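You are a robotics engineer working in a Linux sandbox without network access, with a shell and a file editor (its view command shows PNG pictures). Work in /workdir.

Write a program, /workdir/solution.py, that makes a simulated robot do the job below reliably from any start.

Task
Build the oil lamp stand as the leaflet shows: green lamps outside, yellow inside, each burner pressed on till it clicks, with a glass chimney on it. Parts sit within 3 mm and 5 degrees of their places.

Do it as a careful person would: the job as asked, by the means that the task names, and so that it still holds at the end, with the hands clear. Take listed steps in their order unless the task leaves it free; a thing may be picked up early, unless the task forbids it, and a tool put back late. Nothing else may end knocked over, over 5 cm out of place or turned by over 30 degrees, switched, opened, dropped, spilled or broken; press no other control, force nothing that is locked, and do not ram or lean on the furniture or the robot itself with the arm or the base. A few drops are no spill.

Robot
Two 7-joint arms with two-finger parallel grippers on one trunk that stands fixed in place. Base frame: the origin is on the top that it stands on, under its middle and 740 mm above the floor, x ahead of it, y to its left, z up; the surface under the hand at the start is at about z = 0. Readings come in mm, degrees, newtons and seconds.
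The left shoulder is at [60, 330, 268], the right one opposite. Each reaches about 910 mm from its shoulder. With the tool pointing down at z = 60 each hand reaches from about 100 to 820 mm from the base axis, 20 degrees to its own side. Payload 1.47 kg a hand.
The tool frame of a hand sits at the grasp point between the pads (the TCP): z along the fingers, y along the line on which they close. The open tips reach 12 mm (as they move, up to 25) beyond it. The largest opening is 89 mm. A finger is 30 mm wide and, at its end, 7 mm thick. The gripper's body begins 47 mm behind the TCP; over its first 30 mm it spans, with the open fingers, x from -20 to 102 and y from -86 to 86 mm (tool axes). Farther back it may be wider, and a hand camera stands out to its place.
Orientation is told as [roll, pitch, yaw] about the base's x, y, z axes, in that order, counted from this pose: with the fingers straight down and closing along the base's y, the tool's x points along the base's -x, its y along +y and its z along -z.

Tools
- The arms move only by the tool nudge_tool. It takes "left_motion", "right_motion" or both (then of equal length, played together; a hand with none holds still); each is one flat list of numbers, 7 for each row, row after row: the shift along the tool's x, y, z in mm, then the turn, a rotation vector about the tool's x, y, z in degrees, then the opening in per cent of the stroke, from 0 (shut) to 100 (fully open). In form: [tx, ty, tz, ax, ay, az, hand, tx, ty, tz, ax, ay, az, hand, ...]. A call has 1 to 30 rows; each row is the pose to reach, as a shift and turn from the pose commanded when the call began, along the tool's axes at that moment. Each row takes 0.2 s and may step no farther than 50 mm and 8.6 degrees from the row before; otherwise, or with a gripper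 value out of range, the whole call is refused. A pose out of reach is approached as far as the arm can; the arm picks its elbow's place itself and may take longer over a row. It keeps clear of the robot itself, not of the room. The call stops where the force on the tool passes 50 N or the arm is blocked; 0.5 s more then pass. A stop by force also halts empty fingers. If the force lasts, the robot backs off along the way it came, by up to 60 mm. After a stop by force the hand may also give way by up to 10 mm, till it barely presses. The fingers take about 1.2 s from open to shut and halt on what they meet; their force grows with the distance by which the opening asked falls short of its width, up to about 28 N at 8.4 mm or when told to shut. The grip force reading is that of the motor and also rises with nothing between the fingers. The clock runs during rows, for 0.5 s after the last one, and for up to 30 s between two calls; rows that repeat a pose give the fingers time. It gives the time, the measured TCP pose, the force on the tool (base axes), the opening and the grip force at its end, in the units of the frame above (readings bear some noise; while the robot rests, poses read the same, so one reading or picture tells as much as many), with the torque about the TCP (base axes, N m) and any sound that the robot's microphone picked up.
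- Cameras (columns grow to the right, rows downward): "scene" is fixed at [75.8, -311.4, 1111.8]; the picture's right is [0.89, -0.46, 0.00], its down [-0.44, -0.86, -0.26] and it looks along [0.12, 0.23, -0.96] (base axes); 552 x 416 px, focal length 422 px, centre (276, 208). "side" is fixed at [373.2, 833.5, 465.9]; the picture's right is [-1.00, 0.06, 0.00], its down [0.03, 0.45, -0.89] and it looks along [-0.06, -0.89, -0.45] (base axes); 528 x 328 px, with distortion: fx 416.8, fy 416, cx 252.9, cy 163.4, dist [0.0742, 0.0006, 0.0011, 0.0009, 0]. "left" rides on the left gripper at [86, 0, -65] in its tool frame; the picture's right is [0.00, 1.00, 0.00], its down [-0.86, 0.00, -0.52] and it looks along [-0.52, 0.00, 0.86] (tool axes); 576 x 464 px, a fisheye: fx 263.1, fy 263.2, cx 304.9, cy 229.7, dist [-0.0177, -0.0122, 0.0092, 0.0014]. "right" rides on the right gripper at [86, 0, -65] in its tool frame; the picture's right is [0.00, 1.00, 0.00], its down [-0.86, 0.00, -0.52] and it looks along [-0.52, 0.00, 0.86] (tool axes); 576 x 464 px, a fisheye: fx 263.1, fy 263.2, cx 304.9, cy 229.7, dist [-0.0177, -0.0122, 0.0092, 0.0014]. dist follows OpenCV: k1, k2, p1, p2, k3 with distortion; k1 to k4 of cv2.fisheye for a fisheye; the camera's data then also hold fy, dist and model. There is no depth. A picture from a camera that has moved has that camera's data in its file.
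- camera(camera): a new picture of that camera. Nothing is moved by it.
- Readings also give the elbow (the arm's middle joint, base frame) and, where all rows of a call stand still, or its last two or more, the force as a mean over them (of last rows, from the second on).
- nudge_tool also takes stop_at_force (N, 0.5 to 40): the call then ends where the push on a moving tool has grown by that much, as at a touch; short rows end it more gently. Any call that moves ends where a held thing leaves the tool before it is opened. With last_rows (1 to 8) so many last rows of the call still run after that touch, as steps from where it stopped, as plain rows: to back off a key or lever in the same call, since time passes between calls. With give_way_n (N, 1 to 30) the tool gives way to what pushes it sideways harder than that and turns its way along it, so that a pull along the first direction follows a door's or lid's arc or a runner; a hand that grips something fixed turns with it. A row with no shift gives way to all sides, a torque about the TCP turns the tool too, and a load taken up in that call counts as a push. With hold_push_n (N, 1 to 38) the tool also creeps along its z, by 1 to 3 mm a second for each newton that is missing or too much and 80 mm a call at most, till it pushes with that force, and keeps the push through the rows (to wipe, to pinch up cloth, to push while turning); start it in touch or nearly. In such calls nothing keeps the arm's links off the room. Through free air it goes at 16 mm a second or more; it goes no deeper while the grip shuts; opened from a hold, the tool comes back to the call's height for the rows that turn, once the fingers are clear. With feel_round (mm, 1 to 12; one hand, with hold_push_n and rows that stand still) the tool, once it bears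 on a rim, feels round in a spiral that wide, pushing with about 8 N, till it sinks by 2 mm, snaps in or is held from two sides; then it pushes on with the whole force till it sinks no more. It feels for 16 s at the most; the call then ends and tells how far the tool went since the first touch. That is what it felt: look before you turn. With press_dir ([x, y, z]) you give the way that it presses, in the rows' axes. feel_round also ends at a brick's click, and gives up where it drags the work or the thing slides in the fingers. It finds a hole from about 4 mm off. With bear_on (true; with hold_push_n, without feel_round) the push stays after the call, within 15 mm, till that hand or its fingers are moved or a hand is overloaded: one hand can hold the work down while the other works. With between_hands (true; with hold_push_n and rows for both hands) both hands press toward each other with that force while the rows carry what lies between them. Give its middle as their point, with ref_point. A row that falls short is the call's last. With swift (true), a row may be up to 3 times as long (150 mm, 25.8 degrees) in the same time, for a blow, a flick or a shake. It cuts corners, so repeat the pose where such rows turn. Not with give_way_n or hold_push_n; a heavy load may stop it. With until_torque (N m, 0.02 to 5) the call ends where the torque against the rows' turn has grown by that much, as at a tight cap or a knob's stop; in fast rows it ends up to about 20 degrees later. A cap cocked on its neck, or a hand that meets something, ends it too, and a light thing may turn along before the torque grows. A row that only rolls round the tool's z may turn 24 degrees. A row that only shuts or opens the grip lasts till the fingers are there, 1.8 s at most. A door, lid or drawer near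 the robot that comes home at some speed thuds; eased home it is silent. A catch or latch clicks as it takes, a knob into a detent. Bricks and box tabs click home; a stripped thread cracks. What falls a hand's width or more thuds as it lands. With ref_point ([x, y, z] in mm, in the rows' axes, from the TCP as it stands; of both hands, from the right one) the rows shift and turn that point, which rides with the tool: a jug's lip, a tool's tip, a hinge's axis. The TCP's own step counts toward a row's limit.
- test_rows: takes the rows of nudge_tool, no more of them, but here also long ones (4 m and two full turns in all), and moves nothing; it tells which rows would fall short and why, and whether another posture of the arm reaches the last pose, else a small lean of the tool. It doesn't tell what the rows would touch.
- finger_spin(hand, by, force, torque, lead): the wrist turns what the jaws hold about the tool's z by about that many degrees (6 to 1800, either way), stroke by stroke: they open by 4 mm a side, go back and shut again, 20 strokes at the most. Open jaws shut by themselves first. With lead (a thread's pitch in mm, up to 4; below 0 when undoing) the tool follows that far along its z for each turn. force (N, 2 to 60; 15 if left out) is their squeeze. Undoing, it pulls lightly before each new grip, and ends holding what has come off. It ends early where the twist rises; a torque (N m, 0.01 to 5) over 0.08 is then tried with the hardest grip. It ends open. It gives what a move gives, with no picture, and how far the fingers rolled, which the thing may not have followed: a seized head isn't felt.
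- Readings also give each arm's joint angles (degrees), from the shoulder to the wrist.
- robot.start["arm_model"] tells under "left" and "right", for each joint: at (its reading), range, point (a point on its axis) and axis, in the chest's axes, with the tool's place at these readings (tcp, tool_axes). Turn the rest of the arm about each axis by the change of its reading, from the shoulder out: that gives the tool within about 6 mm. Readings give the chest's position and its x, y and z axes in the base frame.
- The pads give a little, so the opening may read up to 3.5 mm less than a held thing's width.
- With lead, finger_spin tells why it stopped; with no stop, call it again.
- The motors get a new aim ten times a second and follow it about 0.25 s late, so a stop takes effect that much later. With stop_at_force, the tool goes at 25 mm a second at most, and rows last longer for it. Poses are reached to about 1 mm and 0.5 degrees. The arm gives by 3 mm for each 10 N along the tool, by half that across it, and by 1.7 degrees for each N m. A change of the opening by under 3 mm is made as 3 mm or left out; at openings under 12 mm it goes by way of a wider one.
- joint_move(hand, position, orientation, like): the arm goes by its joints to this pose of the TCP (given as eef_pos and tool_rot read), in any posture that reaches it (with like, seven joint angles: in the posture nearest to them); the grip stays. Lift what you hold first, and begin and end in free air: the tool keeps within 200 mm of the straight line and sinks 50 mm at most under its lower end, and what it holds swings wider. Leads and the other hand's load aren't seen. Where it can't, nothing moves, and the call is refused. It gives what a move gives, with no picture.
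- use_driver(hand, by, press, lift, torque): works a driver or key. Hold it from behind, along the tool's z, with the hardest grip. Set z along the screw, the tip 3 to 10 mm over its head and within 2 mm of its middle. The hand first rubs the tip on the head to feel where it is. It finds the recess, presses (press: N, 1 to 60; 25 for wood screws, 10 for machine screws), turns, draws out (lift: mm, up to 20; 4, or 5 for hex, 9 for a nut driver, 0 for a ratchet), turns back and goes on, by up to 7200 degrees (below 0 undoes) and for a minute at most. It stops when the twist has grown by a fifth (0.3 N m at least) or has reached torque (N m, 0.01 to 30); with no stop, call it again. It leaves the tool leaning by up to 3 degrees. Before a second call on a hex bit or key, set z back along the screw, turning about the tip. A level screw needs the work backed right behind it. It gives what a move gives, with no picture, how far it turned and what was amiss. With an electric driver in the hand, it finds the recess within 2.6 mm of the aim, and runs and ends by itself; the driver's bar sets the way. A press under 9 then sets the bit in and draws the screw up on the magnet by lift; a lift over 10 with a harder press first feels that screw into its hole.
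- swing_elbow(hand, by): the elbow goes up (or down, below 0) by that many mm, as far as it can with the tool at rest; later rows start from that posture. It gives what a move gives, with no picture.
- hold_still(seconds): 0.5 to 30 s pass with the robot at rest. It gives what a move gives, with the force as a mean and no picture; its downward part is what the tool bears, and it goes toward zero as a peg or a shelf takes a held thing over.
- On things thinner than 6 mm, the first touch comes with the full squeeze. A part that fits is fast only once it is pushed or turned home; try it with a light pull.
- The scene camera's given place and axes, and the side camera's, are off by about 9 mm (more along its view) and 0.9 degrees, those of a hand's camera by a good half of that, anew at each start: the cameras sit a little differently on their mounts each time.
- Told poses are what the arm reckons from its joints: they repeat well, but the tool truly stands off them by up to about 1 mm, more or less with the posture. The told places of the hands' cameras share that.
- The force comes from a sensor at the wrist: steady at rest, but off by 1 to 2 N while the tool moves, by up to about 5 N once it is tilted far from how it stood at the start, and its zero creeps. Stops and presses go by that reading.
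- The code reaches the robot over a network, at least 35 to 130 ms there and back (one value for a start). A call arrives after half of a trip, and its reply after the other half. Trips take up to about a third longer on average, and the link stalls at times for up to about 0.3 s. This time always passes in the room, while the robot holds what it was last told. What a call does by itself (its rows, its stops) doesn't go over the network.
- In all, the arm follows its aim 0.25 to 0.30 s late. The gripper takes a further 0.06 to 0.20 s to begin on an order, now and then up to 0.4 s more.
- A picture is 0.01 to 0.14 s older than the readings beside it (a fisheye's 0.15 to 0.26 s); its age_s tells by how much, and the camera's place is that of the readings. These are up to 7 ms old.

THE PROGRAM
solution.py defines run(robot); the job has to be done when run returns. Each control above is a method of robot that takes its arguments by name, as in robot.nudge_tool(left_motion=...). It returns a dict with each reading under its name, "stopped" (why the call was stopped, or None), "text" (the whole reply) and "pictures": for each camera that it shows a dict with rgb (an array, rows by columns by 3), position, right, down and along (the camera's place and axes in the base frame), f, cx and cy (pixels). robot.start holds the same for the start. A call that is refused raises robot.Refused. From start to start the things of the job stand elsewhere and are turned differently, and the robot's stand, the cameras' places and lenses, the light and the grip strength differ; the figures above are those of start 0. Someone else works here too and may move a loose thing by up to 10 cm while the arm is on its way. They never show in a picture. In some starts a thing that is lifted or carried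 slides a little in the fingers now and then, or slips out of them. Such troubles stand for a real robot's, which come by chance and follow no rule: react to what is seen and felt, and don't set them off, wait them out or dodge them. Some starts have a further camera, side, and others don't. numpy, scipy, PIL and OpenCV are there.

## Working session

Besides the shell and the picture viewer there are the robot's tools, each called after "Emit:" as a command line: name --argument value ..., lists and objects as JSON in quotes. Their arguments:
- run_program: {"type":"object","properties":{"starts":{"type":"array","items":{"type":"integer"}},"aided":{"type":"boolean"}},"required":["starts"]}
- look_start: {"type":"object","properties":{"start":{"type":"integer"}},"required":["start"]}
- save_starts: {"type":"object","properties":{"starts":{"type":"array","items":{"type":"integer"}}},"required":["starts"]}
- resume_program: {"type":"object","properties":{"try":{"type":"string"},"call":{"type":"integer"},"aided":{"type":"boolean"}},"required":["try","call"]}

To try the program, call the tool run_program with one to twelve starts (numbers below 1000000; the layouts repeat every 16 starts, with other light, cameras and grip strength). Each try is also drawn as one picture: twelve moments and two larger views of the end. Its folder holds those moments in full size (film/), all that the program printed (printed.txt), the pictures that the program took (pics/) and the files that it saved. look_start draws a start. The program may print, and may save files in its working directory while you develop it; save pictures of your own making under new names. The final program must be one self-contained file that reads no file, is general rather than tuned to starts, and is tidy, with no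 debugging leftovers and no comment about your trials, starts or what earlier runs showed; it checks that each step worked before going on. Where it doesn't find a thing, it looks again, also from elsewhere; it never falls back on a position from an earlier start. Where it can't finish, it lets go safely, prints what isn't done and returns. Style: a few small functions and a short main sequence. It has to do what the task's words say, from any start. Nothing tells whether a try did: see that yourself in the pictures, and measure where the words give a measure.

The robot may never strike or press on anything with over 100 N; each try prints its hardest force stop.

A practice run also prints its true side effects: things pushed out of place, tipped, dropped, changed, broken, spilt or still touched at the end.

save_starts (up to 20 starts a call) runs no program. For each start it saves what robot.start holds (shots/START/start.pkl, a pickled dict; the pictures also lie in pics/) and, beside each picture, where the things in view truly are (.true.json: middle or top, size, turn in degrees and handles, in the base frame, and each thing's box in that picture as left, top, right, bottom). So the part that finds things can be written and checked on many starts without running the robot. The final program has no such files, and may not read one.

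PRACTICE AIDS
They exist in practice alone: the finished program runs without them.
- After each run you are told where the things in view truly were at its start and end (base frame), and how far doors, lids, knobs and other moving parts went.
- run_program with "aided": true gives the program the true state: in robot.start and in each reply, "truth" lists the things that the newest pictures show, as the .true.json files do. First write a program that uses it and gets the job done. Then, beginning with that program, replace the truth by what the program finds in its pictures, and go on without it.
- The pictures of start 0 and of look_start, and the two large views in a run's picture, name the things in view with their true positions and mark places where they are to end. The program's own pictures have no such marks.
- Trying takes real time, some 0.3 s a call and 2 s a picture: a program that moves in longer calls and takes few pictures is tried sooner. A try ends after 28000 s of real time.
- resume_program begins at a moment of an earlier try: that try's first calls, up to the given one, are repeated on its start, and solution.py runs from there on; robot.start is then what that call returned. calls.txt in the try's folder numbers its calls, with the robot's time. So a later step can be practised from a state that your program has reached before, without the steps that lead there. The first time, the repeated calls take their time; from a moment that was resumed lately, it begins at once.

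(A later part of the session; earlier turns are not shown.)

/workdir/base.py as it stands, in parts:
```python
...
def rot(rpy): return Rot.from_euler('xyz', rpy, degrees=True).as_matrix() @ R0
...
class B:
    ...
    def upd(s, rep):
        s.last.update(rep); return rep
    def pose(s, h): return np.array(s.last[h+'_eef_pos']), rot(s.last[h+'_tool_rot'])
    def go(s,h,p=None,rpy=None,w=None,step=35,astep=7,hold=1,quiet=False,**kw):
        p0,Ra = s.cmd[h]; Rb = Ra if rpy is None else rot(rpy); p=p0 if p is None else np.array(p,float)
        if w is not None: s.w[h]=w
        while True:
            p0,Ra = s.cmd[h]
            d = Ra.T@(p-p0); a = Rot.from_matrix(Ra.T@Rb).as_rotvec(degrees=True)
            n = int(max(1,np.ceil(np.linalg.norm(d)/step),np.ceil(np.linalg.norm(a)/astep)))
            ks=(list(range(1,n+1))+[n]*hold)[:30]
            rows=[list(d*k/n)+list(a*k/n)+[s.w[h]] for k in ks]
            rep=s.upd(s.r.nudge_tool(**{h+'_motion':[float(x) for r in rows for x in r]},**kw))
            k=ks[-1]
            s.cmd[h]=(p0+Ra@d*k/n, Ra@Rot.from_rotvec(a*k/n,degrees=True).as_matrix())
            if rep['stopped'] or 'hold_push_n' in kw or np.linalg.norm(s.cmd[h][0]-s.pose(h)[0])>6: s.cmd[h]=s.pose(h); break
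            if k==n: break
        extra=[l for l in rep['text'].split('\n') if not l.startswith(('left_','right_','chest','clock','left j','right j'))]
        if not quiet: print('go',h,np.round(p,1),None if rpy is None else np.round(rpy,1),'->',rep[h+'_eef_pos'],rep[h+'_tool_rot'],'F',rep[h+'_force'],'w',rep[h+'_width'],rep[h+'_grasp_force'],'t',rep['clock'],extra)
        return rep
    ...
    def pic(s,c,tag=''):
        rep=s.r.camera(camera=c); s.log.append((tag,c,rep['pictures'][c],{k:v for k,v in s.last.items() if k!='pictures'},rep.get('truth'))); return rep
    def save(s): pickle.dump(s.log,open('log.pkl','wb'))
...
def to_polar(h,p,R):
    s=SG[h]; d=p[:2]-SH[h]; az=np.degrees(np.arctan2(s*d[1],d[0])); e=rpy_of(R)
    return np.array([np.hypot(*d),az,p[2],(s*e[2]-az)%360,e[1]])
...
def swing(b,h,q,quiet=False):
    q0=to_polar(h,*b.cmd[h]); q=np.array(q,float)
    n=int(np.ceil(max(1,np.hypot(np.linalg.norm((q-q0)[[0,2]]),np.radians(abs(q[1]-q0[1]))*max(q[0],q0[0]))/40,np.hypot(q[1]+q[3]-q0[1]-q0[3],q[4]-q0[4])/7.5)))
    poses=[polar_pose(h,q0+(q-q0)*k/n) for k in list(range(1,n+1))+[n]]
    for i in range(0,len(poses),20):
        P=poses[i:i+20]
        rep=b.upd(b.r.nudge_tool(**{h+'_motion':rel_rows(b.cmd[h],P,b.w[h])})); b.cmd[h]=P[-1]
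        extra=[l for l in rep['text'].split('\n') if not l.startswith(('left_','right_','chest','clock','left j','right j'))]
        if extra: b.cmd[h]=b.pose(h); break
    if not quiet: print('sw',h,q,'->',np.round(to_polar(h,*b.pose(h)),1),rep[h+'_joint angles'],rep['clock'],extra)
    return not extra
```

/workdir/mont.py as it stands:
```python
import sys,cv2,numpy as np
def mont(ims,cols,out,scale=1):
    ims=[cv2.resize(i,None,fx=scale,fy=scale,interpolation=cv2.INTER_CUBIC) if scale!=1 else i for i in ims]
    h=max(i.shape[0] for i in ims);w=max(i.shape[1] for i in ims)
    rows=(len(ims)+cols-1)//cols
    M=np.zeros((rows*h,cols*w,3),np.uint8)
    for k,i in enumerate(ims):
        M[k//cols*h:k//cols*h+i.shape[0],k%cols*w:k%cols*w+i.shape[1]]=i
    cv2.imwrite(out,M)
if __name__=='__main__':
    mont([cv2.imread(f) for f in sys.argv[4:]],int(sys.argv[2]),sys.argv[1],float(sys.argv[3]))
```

```bash
cd /workdir; sed -n 1,19p runs/004_start4/printed.txt | cut -c1-330; python3 - <<'E'
import re
for l in open('runs/004_start4/printed.txt'):
    m=re.match(r'(\d+) (-?\d+) (\d+) (.*)',l)
    if m:
        if m[3]=='220': print('\n',m[1],m[2],end=': ')
        t=m[4]
        print(m[3], 'ok' if 'every' in t else re.search(r'\(row (\d): (.{0,18})',t).groups().__str__()+('+' if 'another' in t else ''),end='; ')
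E
```

```text
sw right [330.  50. 320.  90.   0.] -> [438.7  -2.9 308.9  63.7  -5.7] [14.1, -9.0, -7.6, 113.6, -7.3, 74.4, -110.7] 3.0 ['stops so far: 1, the hardest at 60 N', 'stopped in row 13 (right hand): the force on the tool passed its limit at 60 N (the readings are from after the stop); the commanded pose is now the measured one']
sw left [380. -60. 320.  90.   0.] -> [ 3.571e+02 -1.090e+01  3.355e+02  2.877e+02 -1.000e-01] [151.7, -101.1, -23.1, 110.8, -70.1, 155.7, -175.2] 6.0 ["left hand out of reach, approached as far as the arm can: row 12 (row 12: the arm would meet the robot's body; short by 8.0 mm and 7.0 degrees)", 'stops so far: 1, the hardest a
sw left [380. -30. 320.  90.   0.] -> [357.2 -10.9 335.9 287.3   0. ] [151.7, -101.0, -23.1, 110.7, -70.2, 155.7, -175.6] 6.9 ["left hand out of reach, approached as far as the arm can: row 1 (row 1: the arm would meet the robot's body; short by 4.0 mm and 7.0 degrees)", 'stops so far: 1, the hardest at 60 N']
sw left [380.   0. 320.  90.   0.] -> [357.2 -10.9 335.9 287.3   0. ] [151.7, -101.0, -23.1, 110.7, -70.2, 155.7, -175.6] 7.8 ["left hand out of reach, approached as far as the arm can: row 1 (row 1: the arm would meet the robot's body; short by 3.0 mm and 7.0 degrees)", 'stops so far: 1, the hardest at 60 N']
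sw left [380.  35. 320.  90.   0.] -> [357.2 -10.9 336.  287.3   0. ] [151.7, -101.0, -23.1, 110.7, -70.2, 155.7, -175.6] 8.7 ["left hand out of reach, approached as far as the arm can: row 1 (row 1: the arm would meet the robot's body; short by 14.0 mm and 7.0 degrees)", 'stops so far: 1, the hardest at 60 N']
sw left [380.  70. 320.  90.   0.] -> [357.2 -10.9 335.9 287.3   0. ] [151.7, -101.0, -23.1, 110.7, -70.2, 155.7, -175.6] 9.6 ["left hand out of reach, approached as far as the arm can: row 1 (row 1: the arm would meet the robot's body; short by 32.0 mm and 7.0 degrees)", 'stops so far: 1, the hardest at 60 N']
sw left [380. 105. 320.  90.   0.] -> [357.2 -10.9 336.  287.3   0. ] [151.7, -101.0, -23.1, 110.7, -70.2, 155.7, -175.6] 10.5 ["left hand out of reach, approached as far as the arm can: row 1 (row 1: the arm would meet the robot's body; short by 36.0 mm and 4.0 degrees)", 'stops so far: 1, the hardest at 60 N']
sw left [330.  50. 320.  90.   0.] -> [357.2 -10.9 336.  287.3   0. ] [151.7, -101.0, -23.1, 110.7, -70.2, 155.7, -175.6] 11.3 ["left hand out of reach, approached as far as the arm can: row 1 (row 1: the arm would meet the robot's body; short by 20.0 mm and 7.0 degrees)", 'stops so far: 1, the hardest at 60 N']
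sw right [380. -60. 320.  90.   0.] -> [382.4 -60.2 331.1  90.4   1.2] [37.5, -20.9, 18.1, 119.9, 7.7, 79.1, -96.6] 14.5 ['stops so far: 1, the hardest at 60 N']
sw right [380. -30. 320.  90.   0.] -> [381.1 -29.9 320.4  89.6   0. ] [23.9, -19.1, 5.1, 121.0, 1.7, 78.1, -91.9] 16.6 ['stops so far: 1, the hardest at 60 N']
sw right [380.   0. 320.  90.   0.] -> [3.785e+02 2.000e-01 3.192e+02 9.000e+01 2.000e-01] [10.1, -19.8, -8.7, 121.6, -2.8, 78.0, -87.3] 18.5 ['stops so far: 1, the hardest at 60 N']
sw right [380.  35. 320.  90.   0.] -> [374.7   3.6 319.   87.5  -3.2] [8.8, -21.4, -8.7, 123.1, -6.5, 77.4, -86.8] 19.7 ['stops so far: 2, the hardest at 62 N', 'stopped in row 3 (right hand): the force on the tool passed its limit at 62 N (the readings are from after the stop); the commanded pose is now the measured one']
sw right [380.  70. 320.  90.   0.] -> [368.9   4.9 319.6  82.4  -7.8] [8.7, -23.7, -7.2, 125.5, -11.0, 76.4, -88.4] 20.8 ['stops so far: 3, the hardest at 74 N', 'stopped in row 3 (right hand): the force on the tool passed its limit at 74 N (the readings are from after the stop); the commanded pose is now the measured one']
sw right [380. 105. 320.  90.   0.] -> [364.5   6.7 318.7  82.5  -8.3] [7.9, -23.3, -7.6, 125.0, -11.6, 78.2, -87.5] 22.0 ['stops so far: 4, the hardest at 74 N', 'stopped in row 3 (right hand): the force on the tool passed its limit at 65 N (the readings are from after the stop); the commanded pose is now the measured one']
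sw right [330.  50. 320.  90.   0.] -> [356.2   8.3 319.1  82.2  -8.8] [7.2, -25.2, -7.9, 126.4, -12.4, 78.4, -87.1] 23.1 ['stops so far: 5, the hardest at 74 N', 'stopped in row 3 (right hand): the force on the tool passed its limit at 50 N (the readings are from after the stop); the commanded pose is now the measured one']
{'stopped': None, 'text': 'every row is in reach', 'every row is in reach': '', 'truth': [{'name': 'stand foot', 'centre': [426.0, 74.0, 30.0], 'size': [410.0, 100.0, 59.0], 'yaw': 69.0, 'tilt': 0, 'foot_top_z': [0.0, 59.0]}, {'name': 'bamboo post', 'centre': [771.0, 498.0, 44.0], 'size': [35.0, 35.0, 87.0], 'yaw': 89.0, 'tilt':
15 0 220 every row is in reach
15 0 190 every row is in reach
15 0 160 right hand would fall short: row 4 (row 4: the arm would meet the robot's body; short by 190.0 mm and 0.0 degrees; no clear posture reaches the last pose from here; it does with the tool turned by [5.0, 14.0, 0.0] degrees about the base axes)

 15 0: 220 ok; 190 ok; 160 ('4', 'the arm would meet'); 130 ('3', 'the arm would meet'); 100 ('3', 'the arm would meet'); 
 15 -15: 220 ('4', 'joint 2, 4 at its ')+; 190 ('4', 'the arm would meet'); 160 ('3', 'the arm would meet'); 130 ('3', 'the arm would meet'); 100 ('3', 'the arm would meet'); 
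 15 15: 220 ok; 190 ok; 160 ok; 130 ('3', 'the arm would meet'); 100 ('3', 'the arm would meet'); 
 15 -30: 220 ('4', 'joint 2, 4 at its '); 190 ('3', 'the arm would meet'); 160 ('3', 'the arm would meet'); 130 ('3', 'the arm would meet'); 100 ('3', 'the arm would meet'); 
 45 0: 220 ok; 190 ok; 160 ('4', 'joint 2, 4 at its ')+; 130 ('4', 'joint 2, 4 at its ')+; 100 ('3', 'the arm would meet'); 
 45 -15: 220 ok; 190 ('4', 'joint 2, 4 at its ')+; 160 ('4', 'joint 2, 4 at its ')+; 130 ('3', 'the arm would meet'); 100 ('3', 'the arm would meet'); 
 45 15: 220 ok; 190 ok; 160 ok; 130 ok; 100 ('3', 'the arm would meet'); 
 45 -30: 220 ('4', 'joint 2, 4 at its ')+; 190 ('4', 'joint 2, 4 at its '); 160 ('4', 'the arm would meet'); 130 ('3', 'the arm would meet'); 100 ('3', 'the arm would meet'); 
 90 0: 220 ok; 190 ok; 160 ('4', 'the arm would meet'); 130 ('3', 'the arm would meet'); 100 ('3', 'the arm would meet'); 
 90 -15: 220 ok; 190 ok; 160 ('4', 'the arm would meet'); 130 ('3', 'the arm would meet'); 100 ('3', 'the arm would meet'); 
 90 15: 220 ok; 190 ok; 160 ('4', 'the arm would meet'); 130 ('3', 'the arm would meet'); 100 ('3', 'the arm would meet'); 
 90 -30: 220 ok; 190 ok; 160 ('4', 'the arm would meet'); 130 ('3', 'the arm would meet'); 100 ('3', 'the arm would meet'); 
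 135 0: 220 ok; 190 ok; 160 ('4', 'joint 2, 4 at its ')+; 130 ('4', 'joint 2, 4 at its '); 100 ('3', 'the arm would meet'); 
 135 -15: 220 ok; 190 ok; 160 ok; 130 ('4', 'the arm would meet')+; 100 ('3', 'the arm would meet'); 
 135 15: 220 ok; 190 ('4', 'joint 2, 4 at its ')+; 160 ('4', 'joint 2, 4 at its ')+; 130 ('3', 'the arm would meet'); 100 ('3', 'the arm would meet'); 
 135 -30: 220 ok; 190 ok; 160 ok; 130 ('4', 'the arm would meet')+; 100 ('3', 'the arm would meet'); 
 180 0: 220 ok; 190 ok; 160 ('4', 'joint 2, 4 at its ')+; 130 ('4', 'the arm would meet'); 100 ('3', 'the arm would meet'); 
 180 -15: 220 ok; 190 ok; 160 ok; 130 ok; 100 ('4', 'the arm would meet'); 
 180 15: 220 ('4', 'joint 2, 4 at its ')+; 190 ('4', 'joint 2, 4 at its ')+; 160 ('4', 'the arm would meet'); 130 ('3', 'the arm would meet'); 100 ('3', 'the arm would meet'); 
 180 -30: 220 ok; 190 ok; 160 ok; 130 ok; 100 ok; 
```

View /workdir/runs/004_start4/film.png

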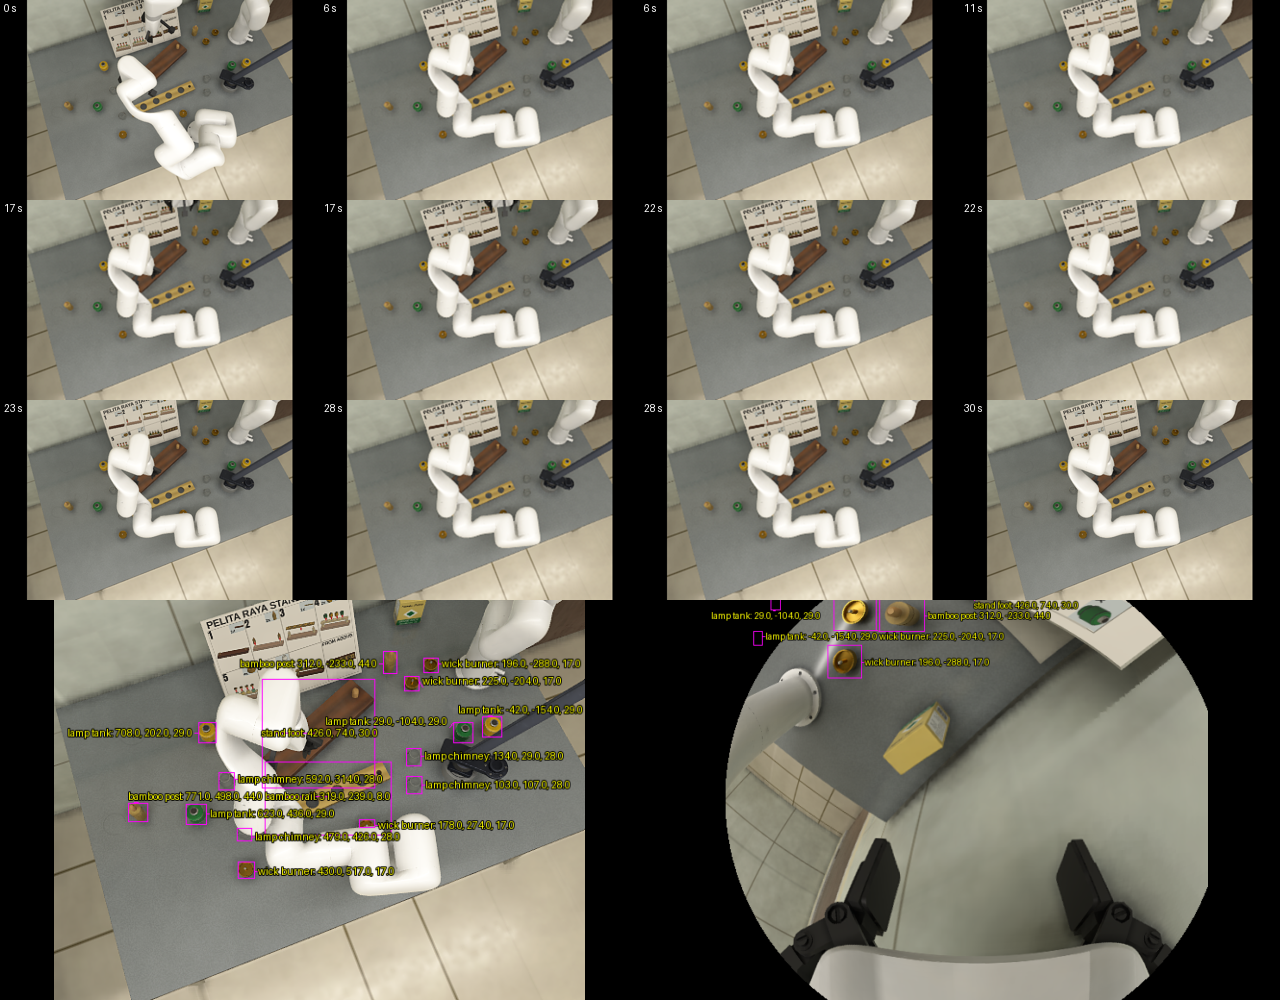

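```bash
cd /workdir; cat > geo.py <<'E'
import numpy as np, cv2, pickle, json, glob
def project(c,P):
    q=(np.asarray(P,float)-c['position'])@np.array([c['right'],c['down'],c['along']]).T
    r=np.hypot(q[...,0],q[...,1])+1e-9
    if c.get('model')=='fisheye':
        t=np.arctan2(r,q[...,2]); k=c['dist']; s=t*(1+k[0]*t**2+k[1]*t**4+k[2]*t**6+k[3]*t**8)/r
        s=np.where(t<1.2,s,1e3)
    else:
        s=1/np.maximum(q[...,2],1e-3)
        if c.get('dist') is not None: s=s*(1+c['dist'][0]*(r*s)**2)
    return np.stack([c['cx']+c['f']*s*q[...,0],c['cy']+c.get('fy',c['f'])*s*q[...,1]],-1)
def ground(c,z=0,res=4,x=(-300,1100),y=(-1000,1000)):
    X,Y=np.meshgrid(np.arange(x[1],x[0],-res),np.arange(y[1],y[0],-res),indexing='ij')
    uv=project(c,np.stack([X,Y,np.full(X.shape,z)],-1)).astype(np.float32)
    return cv2.remap(c['rgb'],np.clip(uv[...,0],-9,9999),np.clip(uv[...,1],-9,9999),cv2.INTER_LINEAR)
def start(s): return pickle.load(open(f'shots/{s}/start.pkl','rb'))
def things(s):
    T={}
    for f in glob.glob(f'shots/{s}/pics/*.true.json'):
        for t in json.load(open(f))['things']: T[(t['name'],tuple(t['centre']))]=t
    return list(T.values())
E
python3 - <<'E'
from geo import *; from mont import mont
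ims=[]
for s in range(16):
    g=ground(start(s)['pictures']['scene'])[:,:,::-1].copy()
    for x in range(0,1100,200): cv2.line(g,(0,(1100-x)//4),(8,(1100-x)//4),(0,0,255),1)
    for p in((60,330),(60,-330),(0,0)): cv2.circle(g,((1000-p[1])//4,(1100-p[0])//4),3,(0,0,255),-1)
    cv2.putText(g,str(s),(12,20),0,0.7,(0,255,255),2); ims.append(g)
mont(ims,4,'v/a.png',0.98)
E
```

```text
(no output)
```

View /workdir/v/a.png

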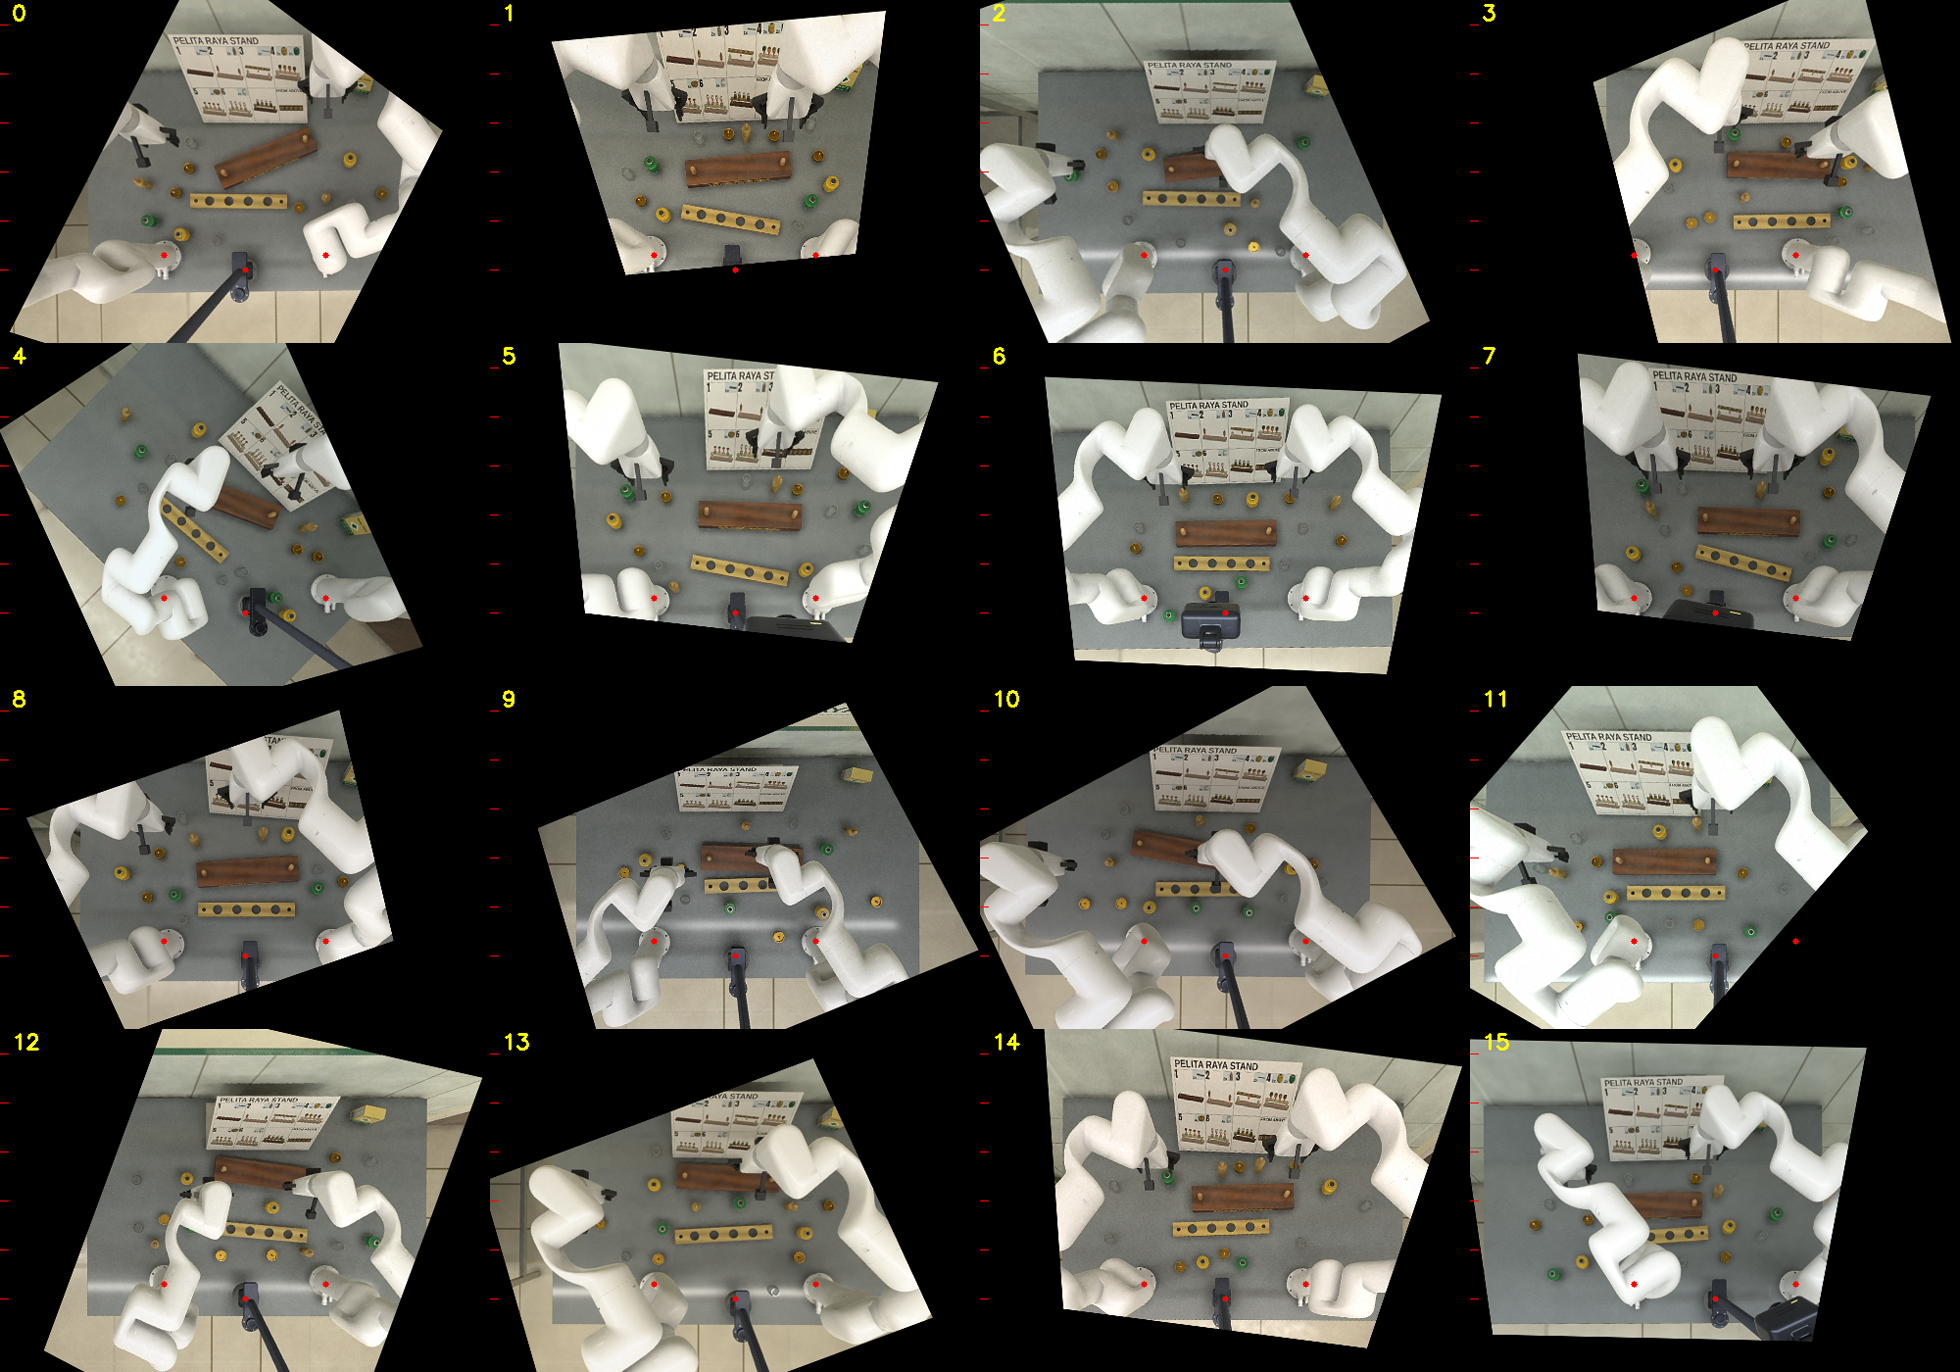

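```bash
cd /workdir; python3 - <<'E'
s=open('base.py').read()
s=s.replace("q0=to_polar(h,*b.cmd[h]); q=np.array(q,float)","q0=to_polar(h,*b.cmd[h]); q=np.array(q,float); q0[3]+=360*round((b.last[h+'_joint angles'][6]+180-q0[3])/360)")
s=s.replace("'left j','right j'","'left j','right j','stops so far'")
s=s.replace("np.round(to_polar(h,*b.pose(h)),1),","np.round(to_polar(h,*b.pose(h)),1).tolist(),")
s+='''
def at(b,h,x,y,z,yaw,pitch=0,quiet=False):
    return swing(b,h,to_polar(h,np.array([x,y,z],float),rot([0,pitch,yaw])),quiet)
'''
open('base.py','w').write(s)
E
cat > ex4.py <<'E'
def run(robot):
    b=B(robot); h='left'
    swing(b,'right',[250,-30,320,90,0])
    swing(b,h,[330,10,320,90,0])
    print(b.upd(robot.swing_elbow(hand=h,by=300))['text'])
    def look(x,y,d,z,yaw,pitch=0,tag=''):
        at(b,h,x-d*np.cos(np.radians(yaw)),y-d*np.sin(np.radians(yaw)),z,yaw,pitch); b.pic(h,tag)
    for yaw,d,z in ((10,0,240),(50,0,130),(100,-20,220),(140,-20,130),(190,0,240),(230,-20,130),(270,-20,130)):
        look(319,239,d,z,yaw,tag='rail')
    swing(b,h,[330,0,250,20,0])
    for name,x,y,yaw in (('post',771,498,45),('tank',708,202,10),('chim',479,426,25),('burner',430,517,40)):
        look(x,y,60,180,yaw,-20,name)
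        look(x,y,20,120,yaw,-30,name)
        look(x,y,20,105 if name=='post' else 88,yaw,-48,name)
        look(x,y,60,180,yaw,-20,name)
    for yaw,pitch,z in ((20,0,130),(20,-30,110),(100,0,100)):
        look(488,235,0,z,yaw,pitch,'peg')
    at(b,h,400,300,300,30)
    for w in (100,60,30,0):
        b.go(h,w=w,hold=0); b.pic(h,'fingers')
    b.save()
E
cat base.py ex4.py > solution.py
```

```text
(no output)
```

Emit:
run_program --starts '[4]' --aided true

```text
start 4: the program ran to its end; ended at 76 s after 66 calls; force stops 0; side effects: none; picture: runs/005_start4/film.png
truly, at the start (base frame, mm): stand foot middle [426.0, 74.0, 30.0], turned 69.0 degrees; bamboo post middle [771.0, 498.0, 44.0], turned 89.0 degrees; bamboo post middle [312.0, -233.0, 44.0], turned 20.0 degrees; bamboo rail middle [319.0, 239.0, 8.0], turned -131.0 degrees; lamp tank middle [29.0, -104.0, 29.0], turned -165.0 degrees; lamp chimney middle [103.0, 107.0, 28.0], turned -113.0 degrees; lamp tank middle [708.0, 202.0, 29.0], turned 21.0 degrees; lamp chimney middle [592.0, 314.0, 28.0], turned -161.0 degrees; lamp tank middle [-42.0, -154.0, 29.0], turned 46.0 degrees; lamp chimney middle [479.0, 426.0, 28.0], turned 34.0 degrees; lamp tank middle [623.0, 436.0, 29.0], turned 147.0 degrees; lamp chimney middle [134.0, 29.0, 28.0], turned -13.0 degrees; wick burner middle [430.0, 517.0, 17.0], turned 21.0 degrees; wick burner middle [225.0, -204.0, 17.0], turned -31.0 degrees; wick burner middle [178.0, 274.0, 17.0], turned 101.0 degrees; wick burner middle [196.0, -288.0, 17.0], turned -54.0 degrees
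truly, at the end (base frame, mm): stand foot middle [426.0, 74.0, 30.0], turned 69.0 degrees; bamboo post middle [771.0, 498.0, 44.0], turned 89.0 degrees; bamboo post middle [312.0, -233.0, 44.0], turned 20.0 degrees; bamboo rail middle [319.0, 239.0, 8.0], turned -131.0 degrees; lamp tank middle [29.0, -104.0, 29.0], turned -165.0 degrees; lamp chimney middle [103.0, 107.0, 28.0], turned -113.0 degrees; lamp tank middle [708.0, 202.0, 29.0], turned 21.0 degrees; lamp chimney middle [592.0, 314.0, 28.0], turned -161.0 degrees; lamp tank middle [-42.0, -154.0, 29.0], turned 46.0 degrees; lamp chimney middle [479.0, 426.0, 28.0], turned 34.0 degrees; lamp tank middle [623.0, 436.0, 29.0], turned 147.0 degrees; lamp chimney middle [134.0, 29.0, 28.0], turned -13.0 degrees; wick burner middle [430.0, 517.0, 17.0], turned 21.0 degrees; wick burner middle [225.0, -204.0, 17.0], turned -31.0 degrees; wick burner middle [178.0, 274.0, 17.0], turned 101.0 degrees; wick burner middle [196.0, -288.0, 17.0], turned -54.0 degrees
 18.3, -23.0, 109.9, -2.7, 35.1, -152.2] 46.0 []
sw left [371.40177987  10.96481538 180.          14.03518462 -20.        ] -> [371.7, 10.9, 180.0, 13.8, -19.9] [19.7, -31.5, -30.0, 156.7, -36.0, 36.7, -137.7] 48.7 []
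sw left [410.32234568  12.31950983 120.          12.68049017 -30.        ] -> [410.9, 12.3, 119.7, 12.8, -29.8] [4.5, -10.5, -24.7, 156.8, -65.5, 6.9, -112.2] 50.0 []
sw left [410.32234568  12.31950983  88.          12.68049017 -48.        ] -> [411.3, 12.2, 88.0, 12.7, -48.1] [9.0, -3.8, -20.7, 153.8, -148.3, 20.7, -22.1] 51.6 []
sw left [371.40177987  10.96481538 180.          14.03518462 -20.        ] -> [371.7, 11.0, 180.2, 14.0, -19.9] [15.8, -30.5, -26.1, 156.9, -32.6, 35.6, -140.0] 53.7 []
sw left [356.4161511   24.61123554 180.          15.38876446 -20.        ] -> [356.5, 24.6, 179.8, 15.5, -20.0] [4.9, -35.2, -28.7, 159.1, -37.0, 38.5, -135.1] 55.1 []
sw left [395.12465238  26.15062233 120.          13.84937767 -30.        ] -> [395.7, 26.1, 120.2, 13.9, -30.0] [-10.9, -13.6, -23.1, 159.3, -68.2, 8.4, -109.0] 56.4 []
sw left [395.12465238  26.15062233  88.          13.84937767 -48.        ] -> [395.4, 26.0, 87.7, 13.9, -47.7] [-5.2, -6.9, -20.4, 157.0, -144.5, 21.5, -25.6] 58.0 []
sw left [356.4161511   24.61123554 180.          15.38876446 -20.        ] -> [356.3, 24.6, 180.0, 15.5, -20.0] [1.0, -34.3, -24.7, 159.5, -33.8, 37.2, -137.4] 60.0 []
sw left [438.41646867 -12.5146326  130.          32.5146326    0.        ] -> [439.2, -12.5, 130.0, 32.6, 0.0] [29.7, 2.2, -17.3, 131.9, 0.9, 46.0, -148.1] 62.5 []
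sw left [438.41646867 -12.5146326  110.          32.5146326  -30.        ] -> [439.0, -12.5, 110.3, 32.6, -30.0] [25.5, -2.9, -12.4, 148.4, -63.0, 18.7, -89.0] 64.2 []
sw left [438.41646867 -12.5146326  100.         112.5146326    0.        ] -> [438.9, -12.4, 100.0, 112.3, 0.0] [23.4, 5.5, -10.9, 133.8, 1.5, 40.7, -68.7] 67.5 []
sw left [341.32096332  -5.04245107 300.          35.04245107   0.        ] -> [341.3, -5.0, 299.8, 35.1, 0.0] [28.0, -28.6, -18.4, 130.6, -9.0, 77.0, -136.2] 70.5 []
go left [400. 300. 300.] None -> [400.2, 300.3, 299.7] [0.0, 0.0, 30.1] F [0.2, -0.1, 0.4] w 88.8 0.0 t 71.3 []
go left [400. 300. 300.] None -> [400.2, 300.3, 299.6] [0.1, 0.0, 30.1] F [0.2, 0.0, 0.4] w 52.8 0.1 t 72.8 []
go left [400. 300. 300.] None -> [400.2, 300.3, 299.6] [0.1, 0.0, 30.1] F [0.2, 0.0, 0.3] w 26.9 0.0 t 74.3 []
go left [400. 300. 300.] None -> [400.2, 300.3, 299.6] [0.1, 0.0, 30.1] F [0.2, -0.1, 0.4] w 0.0 23.1 t 75.8 []
```

```bash
cd /workdir; sed -n 1,2p runs/005_start4/printed.txt | cut -c1-200;  grep -A9 -m1 "^clock" runs/005_start4/printed.txt | tail -4; grep -n "^sw" runs/005_start4/printed.txt | sed -n 3,18p | sed 's/.*->//' | cut -c1-250; python3 - <<'E'
import pickle,cv2
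from mont import mont
L=pickle.load(open('runs/005_start4/log.pkl','rb'))
mont([l[2]['rgb'][:,:,::-1] for l in L if l[0]=='rail']+[L[-1][2]['rgb'][:,:,::-1]],4,'v/a.png',0.8)
E
```

```text
sw right [250. -30. 320.  90.   0.] -> [249.3, -30.1, 319.8, 90.3, 0.0] [23.9, -45.9, 4.0, 139.2, 2.9, 86.7, -93.3] 2.8 []
sw left [330.  10. 320.  90.   0.] -> [329.9, 9.9, 319.9, 90.0, 0.0] [43.8, -40.1, -38.1, 127.7, -23.5, 86.3, -65.6] 6.3 []
left_grasp_force: 0.1
left_joint angles: [16.1, -31.3, -19.8, 128.7, -10.2, 81.3, -79.6]
left_elbow: [-41.0, 376.9, 544.0]
left hand out of reach, approached as far as the arm can: row 1
 [274.8, -19.3, 240.2, 29.1, -0.1] [43.1, -43.0, -19.2, 149.0, -13.7, 72.9, -137.2] 10.8 []
 [274.9, -19.3, 129.5, 69.4, 0.1] [33.5, -32.4, -15.2, 162.7, -10.6, 49.5, -102.4] 12.9 []
 [265.4, -15.6, 220.0, 115.4, 0.1] [21.3, -42.5, -4.8, 153.8, -3.5, 68.4, -61.2] 15.2 []
 [256.1, -17.7, 129.6, 157.7, -0.1] [13.5, -36.8, 4.6, 166.1, 3.7, 50.8, -25.3] 17.2 []
 [274.5, -19.5, 239.8, 209.4, 0.1] [2.1, -42.0, 14.2, 149.3, 9.9, 71.9, 19.6] 19.5 []
 [267.7, -23.3, 130.0, 253.3, 0.0] [-3.6, -37.5, 28.9, 163.5, 21.7, 52.4, 56.5] 21.6 []
 [282.5, -23.2, 130.1, 293.2, 0.0] [-13.9, -36.8, 38.8, 160.4, 28.0, 53.3, 91.3] 23.6 []
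 [330.4, -0.0, 250.1, 20.0, 0.1] [25.7, -30.5, -21.6, 139.5, -11.6, 69.8, -149.1] 31.9 []
 [680.5, 10.6, 179.7, 34.6, -19.9] [14.8, 35.8, -29.2, 85.8, 6.3, 46.0, -145.8] 34.7 []
 [713.5, 12.4, 120.3, 32.9, -29.8] [14.9, 43.9, -30.6, 89.0, 3.6, 27.9, -141.5] 36.0 []
 [714.3, 12.4, 105.5, 32.7, -47.9] [31.1, 52.8, -48.2, 100.6, -1.7, 4.8, -124.8] 37.5 []
 [680.4, 10.6, 180.4, 34.4, -19.9] [14.6, 35.6, -28.9, 85.8, 6.0, 46.1, -145.9] 39.2 []
 [604.9, -13.3, 180.4, 23.5, -20.3] [33.1, 17.7, -19.1, 110.2, -5.3, 34.9, -150.2] 41.6 []
 [642.3, -11.8, 119.9, 21.7, -29.8] [36.0, 28.5, -24.3, 111.9, -7.3, 15.0, -146.4] 42.9 []
 [642.3, -11.8, 87.8, 21.8, -47.9] [58.3, 44.3, -48.4, 121.7, -8.9, -15.2, -129.4] 44.4 []
 [605.3, -13.3, 180.5, 23.4, -20.0] [36.6, 18.3, -23.0, 109.9, -2.7, 35.1, -152.2] 46.0 []
```

View /workdir/v/a.png

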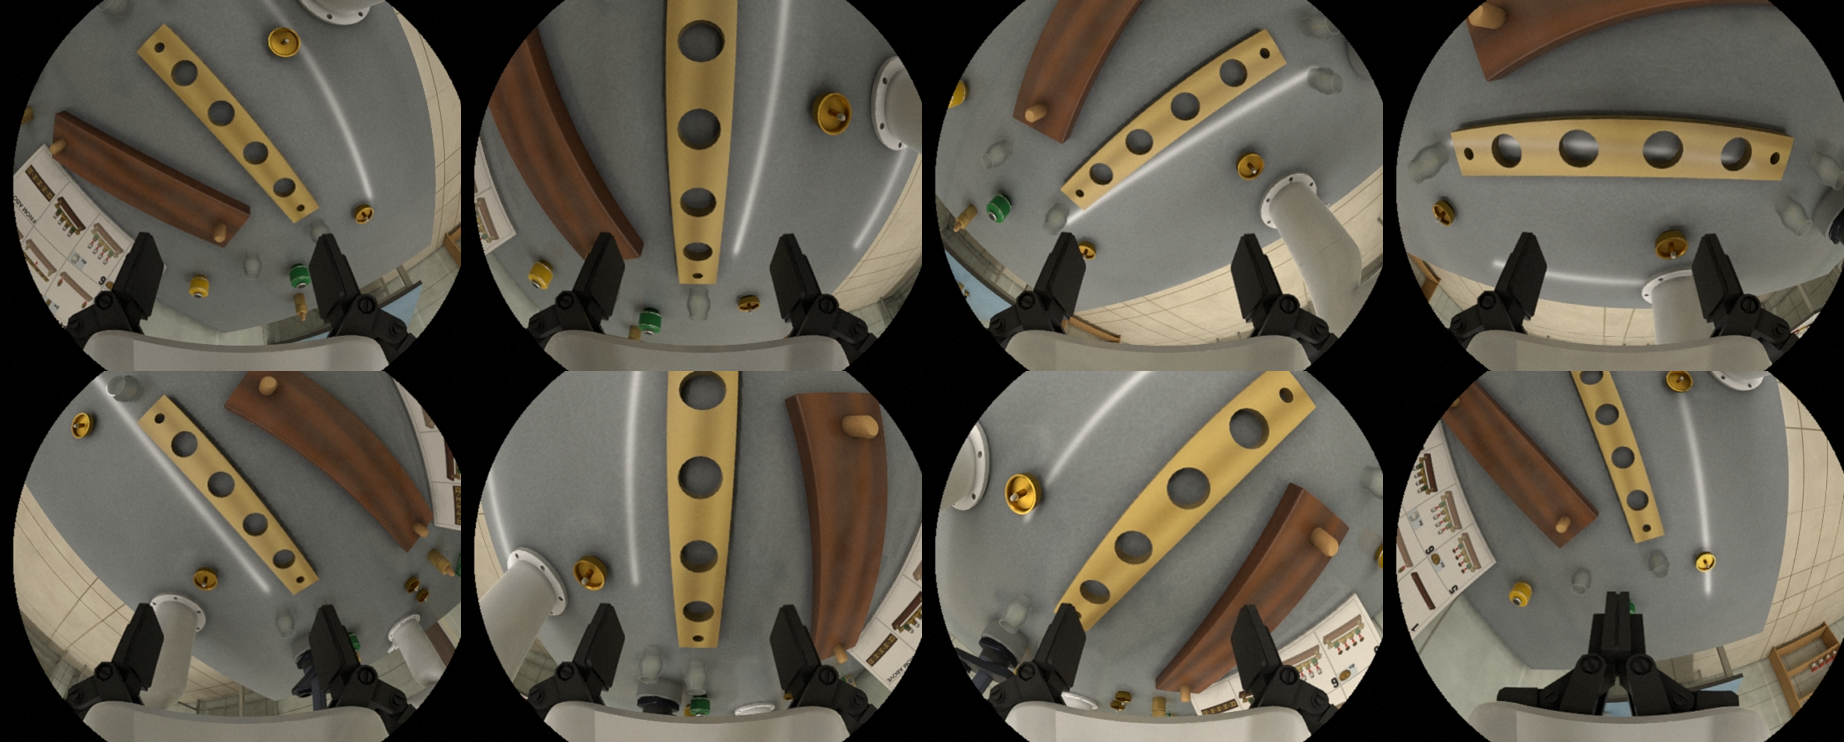

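```bash
cd /workdir; cat > fitlib.py <<'E'
import numpy as np, cv2, pickle
from scipy.optimize import least_squares
from scipy.spatial.transform import Rotation as Rot
from geo import project
def corrected(c,m):
    A=np.array([c['right'],c['down'],c['along']]).T
    d=dict(c); d['position']=c['position']+A@m[:3]; A=A@Rot.from_rotvec(m[3:6],degrees=True).as_matrix()
    d['right'],d['down'],d['along']=A.T; return d
def sample(img,uv):
    uv=uv.astype(np.float32); 
    return cv2.remap(img,uv[...,0],uv[...,1],cv2.INTER_CUBIC,borderMode=cv2.BORDER_REPLICATE)
def circle(x,y,z,r,n=32,a0=0,a1=360):
    a=np.radians(a0+(a1-a0)*(np.arange(n)+.5)/n)
    return np.c_[x+r*np.cos(a),y+r*np.sin(a),np.full(n,z)],np.c_[-np.sin(a),np.cos(a),np.zeros(n)]
def line(a,b,n):
    a=np.array(a,float);b=np.array(b,float);t=(np.arange(n)+.5)/n
    return a+t[:,None]*(b-a),np.tile((b-a)/np.linalg.norm(b-a),(n,1))
def cat(L): return tuple(np.concatenate(x) for x in zip(*L))
def edges(c,P,T,reach,chan=None):
    uv=project(c,P); t=project(c,P+0.1*T)-uv; t/=np.linalg.norm(t,axis=1,keepdims=True)+1e-9; n=np.c_[t[:,1],-t[:,0]]
    s=np.arange(-reach-1,reach+1.01,0.5)
    img=c['rgb'].astype(np.float32)
    prof=sum(sample(img,uv[:,None]+s[None,:,None]*n[:,None]+k*t[:,None]) for k in(-1,0,1))/3
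    d=prof[:,2:]-prof[:,:-2]; g=np.linalg.norm(d,axis=2) if chan is None else d@np.array(chan,float)
    k=1+np.argmax(g[:,1:-1],1); i=np.arange(len(k)); a,b,e=g[i,k-1],g[i,k],g[i,k+1]
    off=s[k+1]+0.5*np.clip(0.5*(a-e)/np.minimum(a-2*b+e,-1e-6),-1,1)
    ok=(uv>4).all(1)&(uv[:,0]<571)&(uv[:,1]<459)&(b>=a)&(b>=e)&(np.hypot(*(uv-[c['cx'],c['cy']]).T)<275)
    return uv+off[:,None]*n,n,b*ok
def draw(c,P,scale=3,pad=25,col=(0,0,255)):
    uv=project(c,P); lo=np.clip(uv.min(0)-pad,0,[575,463]).astype(int); hi=np.clip(uv.max(0)+pad,0,[575,463]).astype(int)
    im=cv2.resize(c['rgb'][lo[1]:hi[1],lo[0]:hi[0],::-1],None,fx=scale,fy=scale,interpolation=cv2.INTER_CUBIC)
    for p in (uv-lo+.5)*scale-.5: cv2.circle(im,tuple(np.round(p*16).astype(int)),12,col,-1,cv2.LINE_AA,4)
    return im
E
cat > cal1.py <<'E'
from fitlib import *
L=pickle.load(open('runs/005_start4/log.pkl','rb'))
V=[l[2] for l in L if l[0]=='rail']
def rail(p):
    x,y,a,h1,h2,h3,R,r,hl,hw=p
    P,T=cat([circle(u,0,16,R,32) for u in(-h2,-h1,h1,h2)]+[circle(u,0,16,r,16) for u in(-h3,h3)]+[line((hl,-hw,16),(-hl,-hw,16),30),line((-hl,hw,16),(hl,hw,16),30),line((hl,hw,16),(hl,-hw,16),6),line((-hl,-hw,16),(-hl,hw,16),6)])
    M=Rot.from_euler('z',a,degrees=True).as_matrix()
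    return P@M.T+[x,y,0],T@M.T
x=np.r_[319,239,49,39,117,172,18,7.5,195,28,np.zeros(6)]
for reach in (10,8,5,3,2,2):
    E=[edges(corrected(c,x[10:]),*rail(x[:10]),reach,(-.5,-.7,.2)) for c in V]
    def res(x):
        P=rail(x[:10])[0]
        return np.concatenate([(((project(corrected(c,x[10:]),P)-e[0])*e[1]).sum(1))[e[2]>10] for c,e in zip(V,E)])
    r=least_squares(res,x,loss='cauchy',f_scale=reach/6); x=r.x
    print(reach,len(r.fun),np.median(abs(r.fun)).round(3),x.round(2).tolist())
print(np.sqrt(np.diag(np.linalg.inv(r.jac.T@r.jac))).round(3)*0.2)
np.save('m5.npy',x[10:])
for c,e in zip(V,E):
    P=rail(x[:10])[0]
    def res(d): return (((project(corrected(c,x[10:]),P+d)-e[0])*e[1]).sum(1))[e[2]>10]
    r=least_squares(res,np.zeros(3),loss='cauchy',f_scale=.3); print(r.x.round(2),np.median(abs(r.fun)).round(3))
cv2.imwrite('v/a.png',draw(corrected(V[3],x[10:]),rail(x[:10])[0]))
E
python3 cal1.py
```

```text
10 1366 0.449 [321.75, 239.16, 49.86, 38.76, 116.16, 170.88, 17.77, 6.13, 193.97, 28.0, 2.63, -4.26, 0.32, 0.16, 1.12, -0.86]
8 1536 0.135 [321.81, 239.17, 49.82, 38.8, 116.41, 171.23, 18.68, 7.36, 194.29, 28.05, 2.9, -4.04, -0.01, 0.2, 1.06, -0.85]
5 1529 0.128 [321.81, 239.17, 49.82, 38.8, 116.4, 171.22, 18.68, 7.36, 194.28, 28.05, 2.9, -4.05, 0.0, 0.2, 1.06, -0.85]
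3 1527 0.128 [321.81, 239.17, 49.82, 38.8, 116.4, 171.23, 18.68, 7.36, 194.27, 28.05, 2.89, -4.05, -0.0, 0.2, 1.06, -0.86]
2 1527 0.128 [321.81, 239.17, 49.82, 38.81, 116.42, 171.25, 18.68, 7.36, 194.29, 28.06, 2.89, -4.04, -0.03, 0.2, 1.06, -0.86]
2 1527 0.128 [321.81, 239.17, 49.82, 38.81, 116.41, 171.25, 18.68, 7.36, 194.28, 28.06, 2.89, -4.05, -0.02, 0.2, 1.06, -0.86]
[0.0104 0.0108 0.063  0.0248 0.0604 0.0874 0.0124 0.0266 0.0966 0.0194
 0.09   0.0384 0.1058 0.0092 0.0328 0.0544]
[ 0.05 -0.02  0.2 ] 0.176
[-0.05 -0.03  0.2 ] 0.131
[-0.07 -0.    0.01] 0.095
[-0.09  0.03 -0.25] 0.091
[ 0.14  0.11 -0.29] 0.092
[-0.04  0.01  0.22] 0.126
[-0.02  0.01  0.03] 0.102
```

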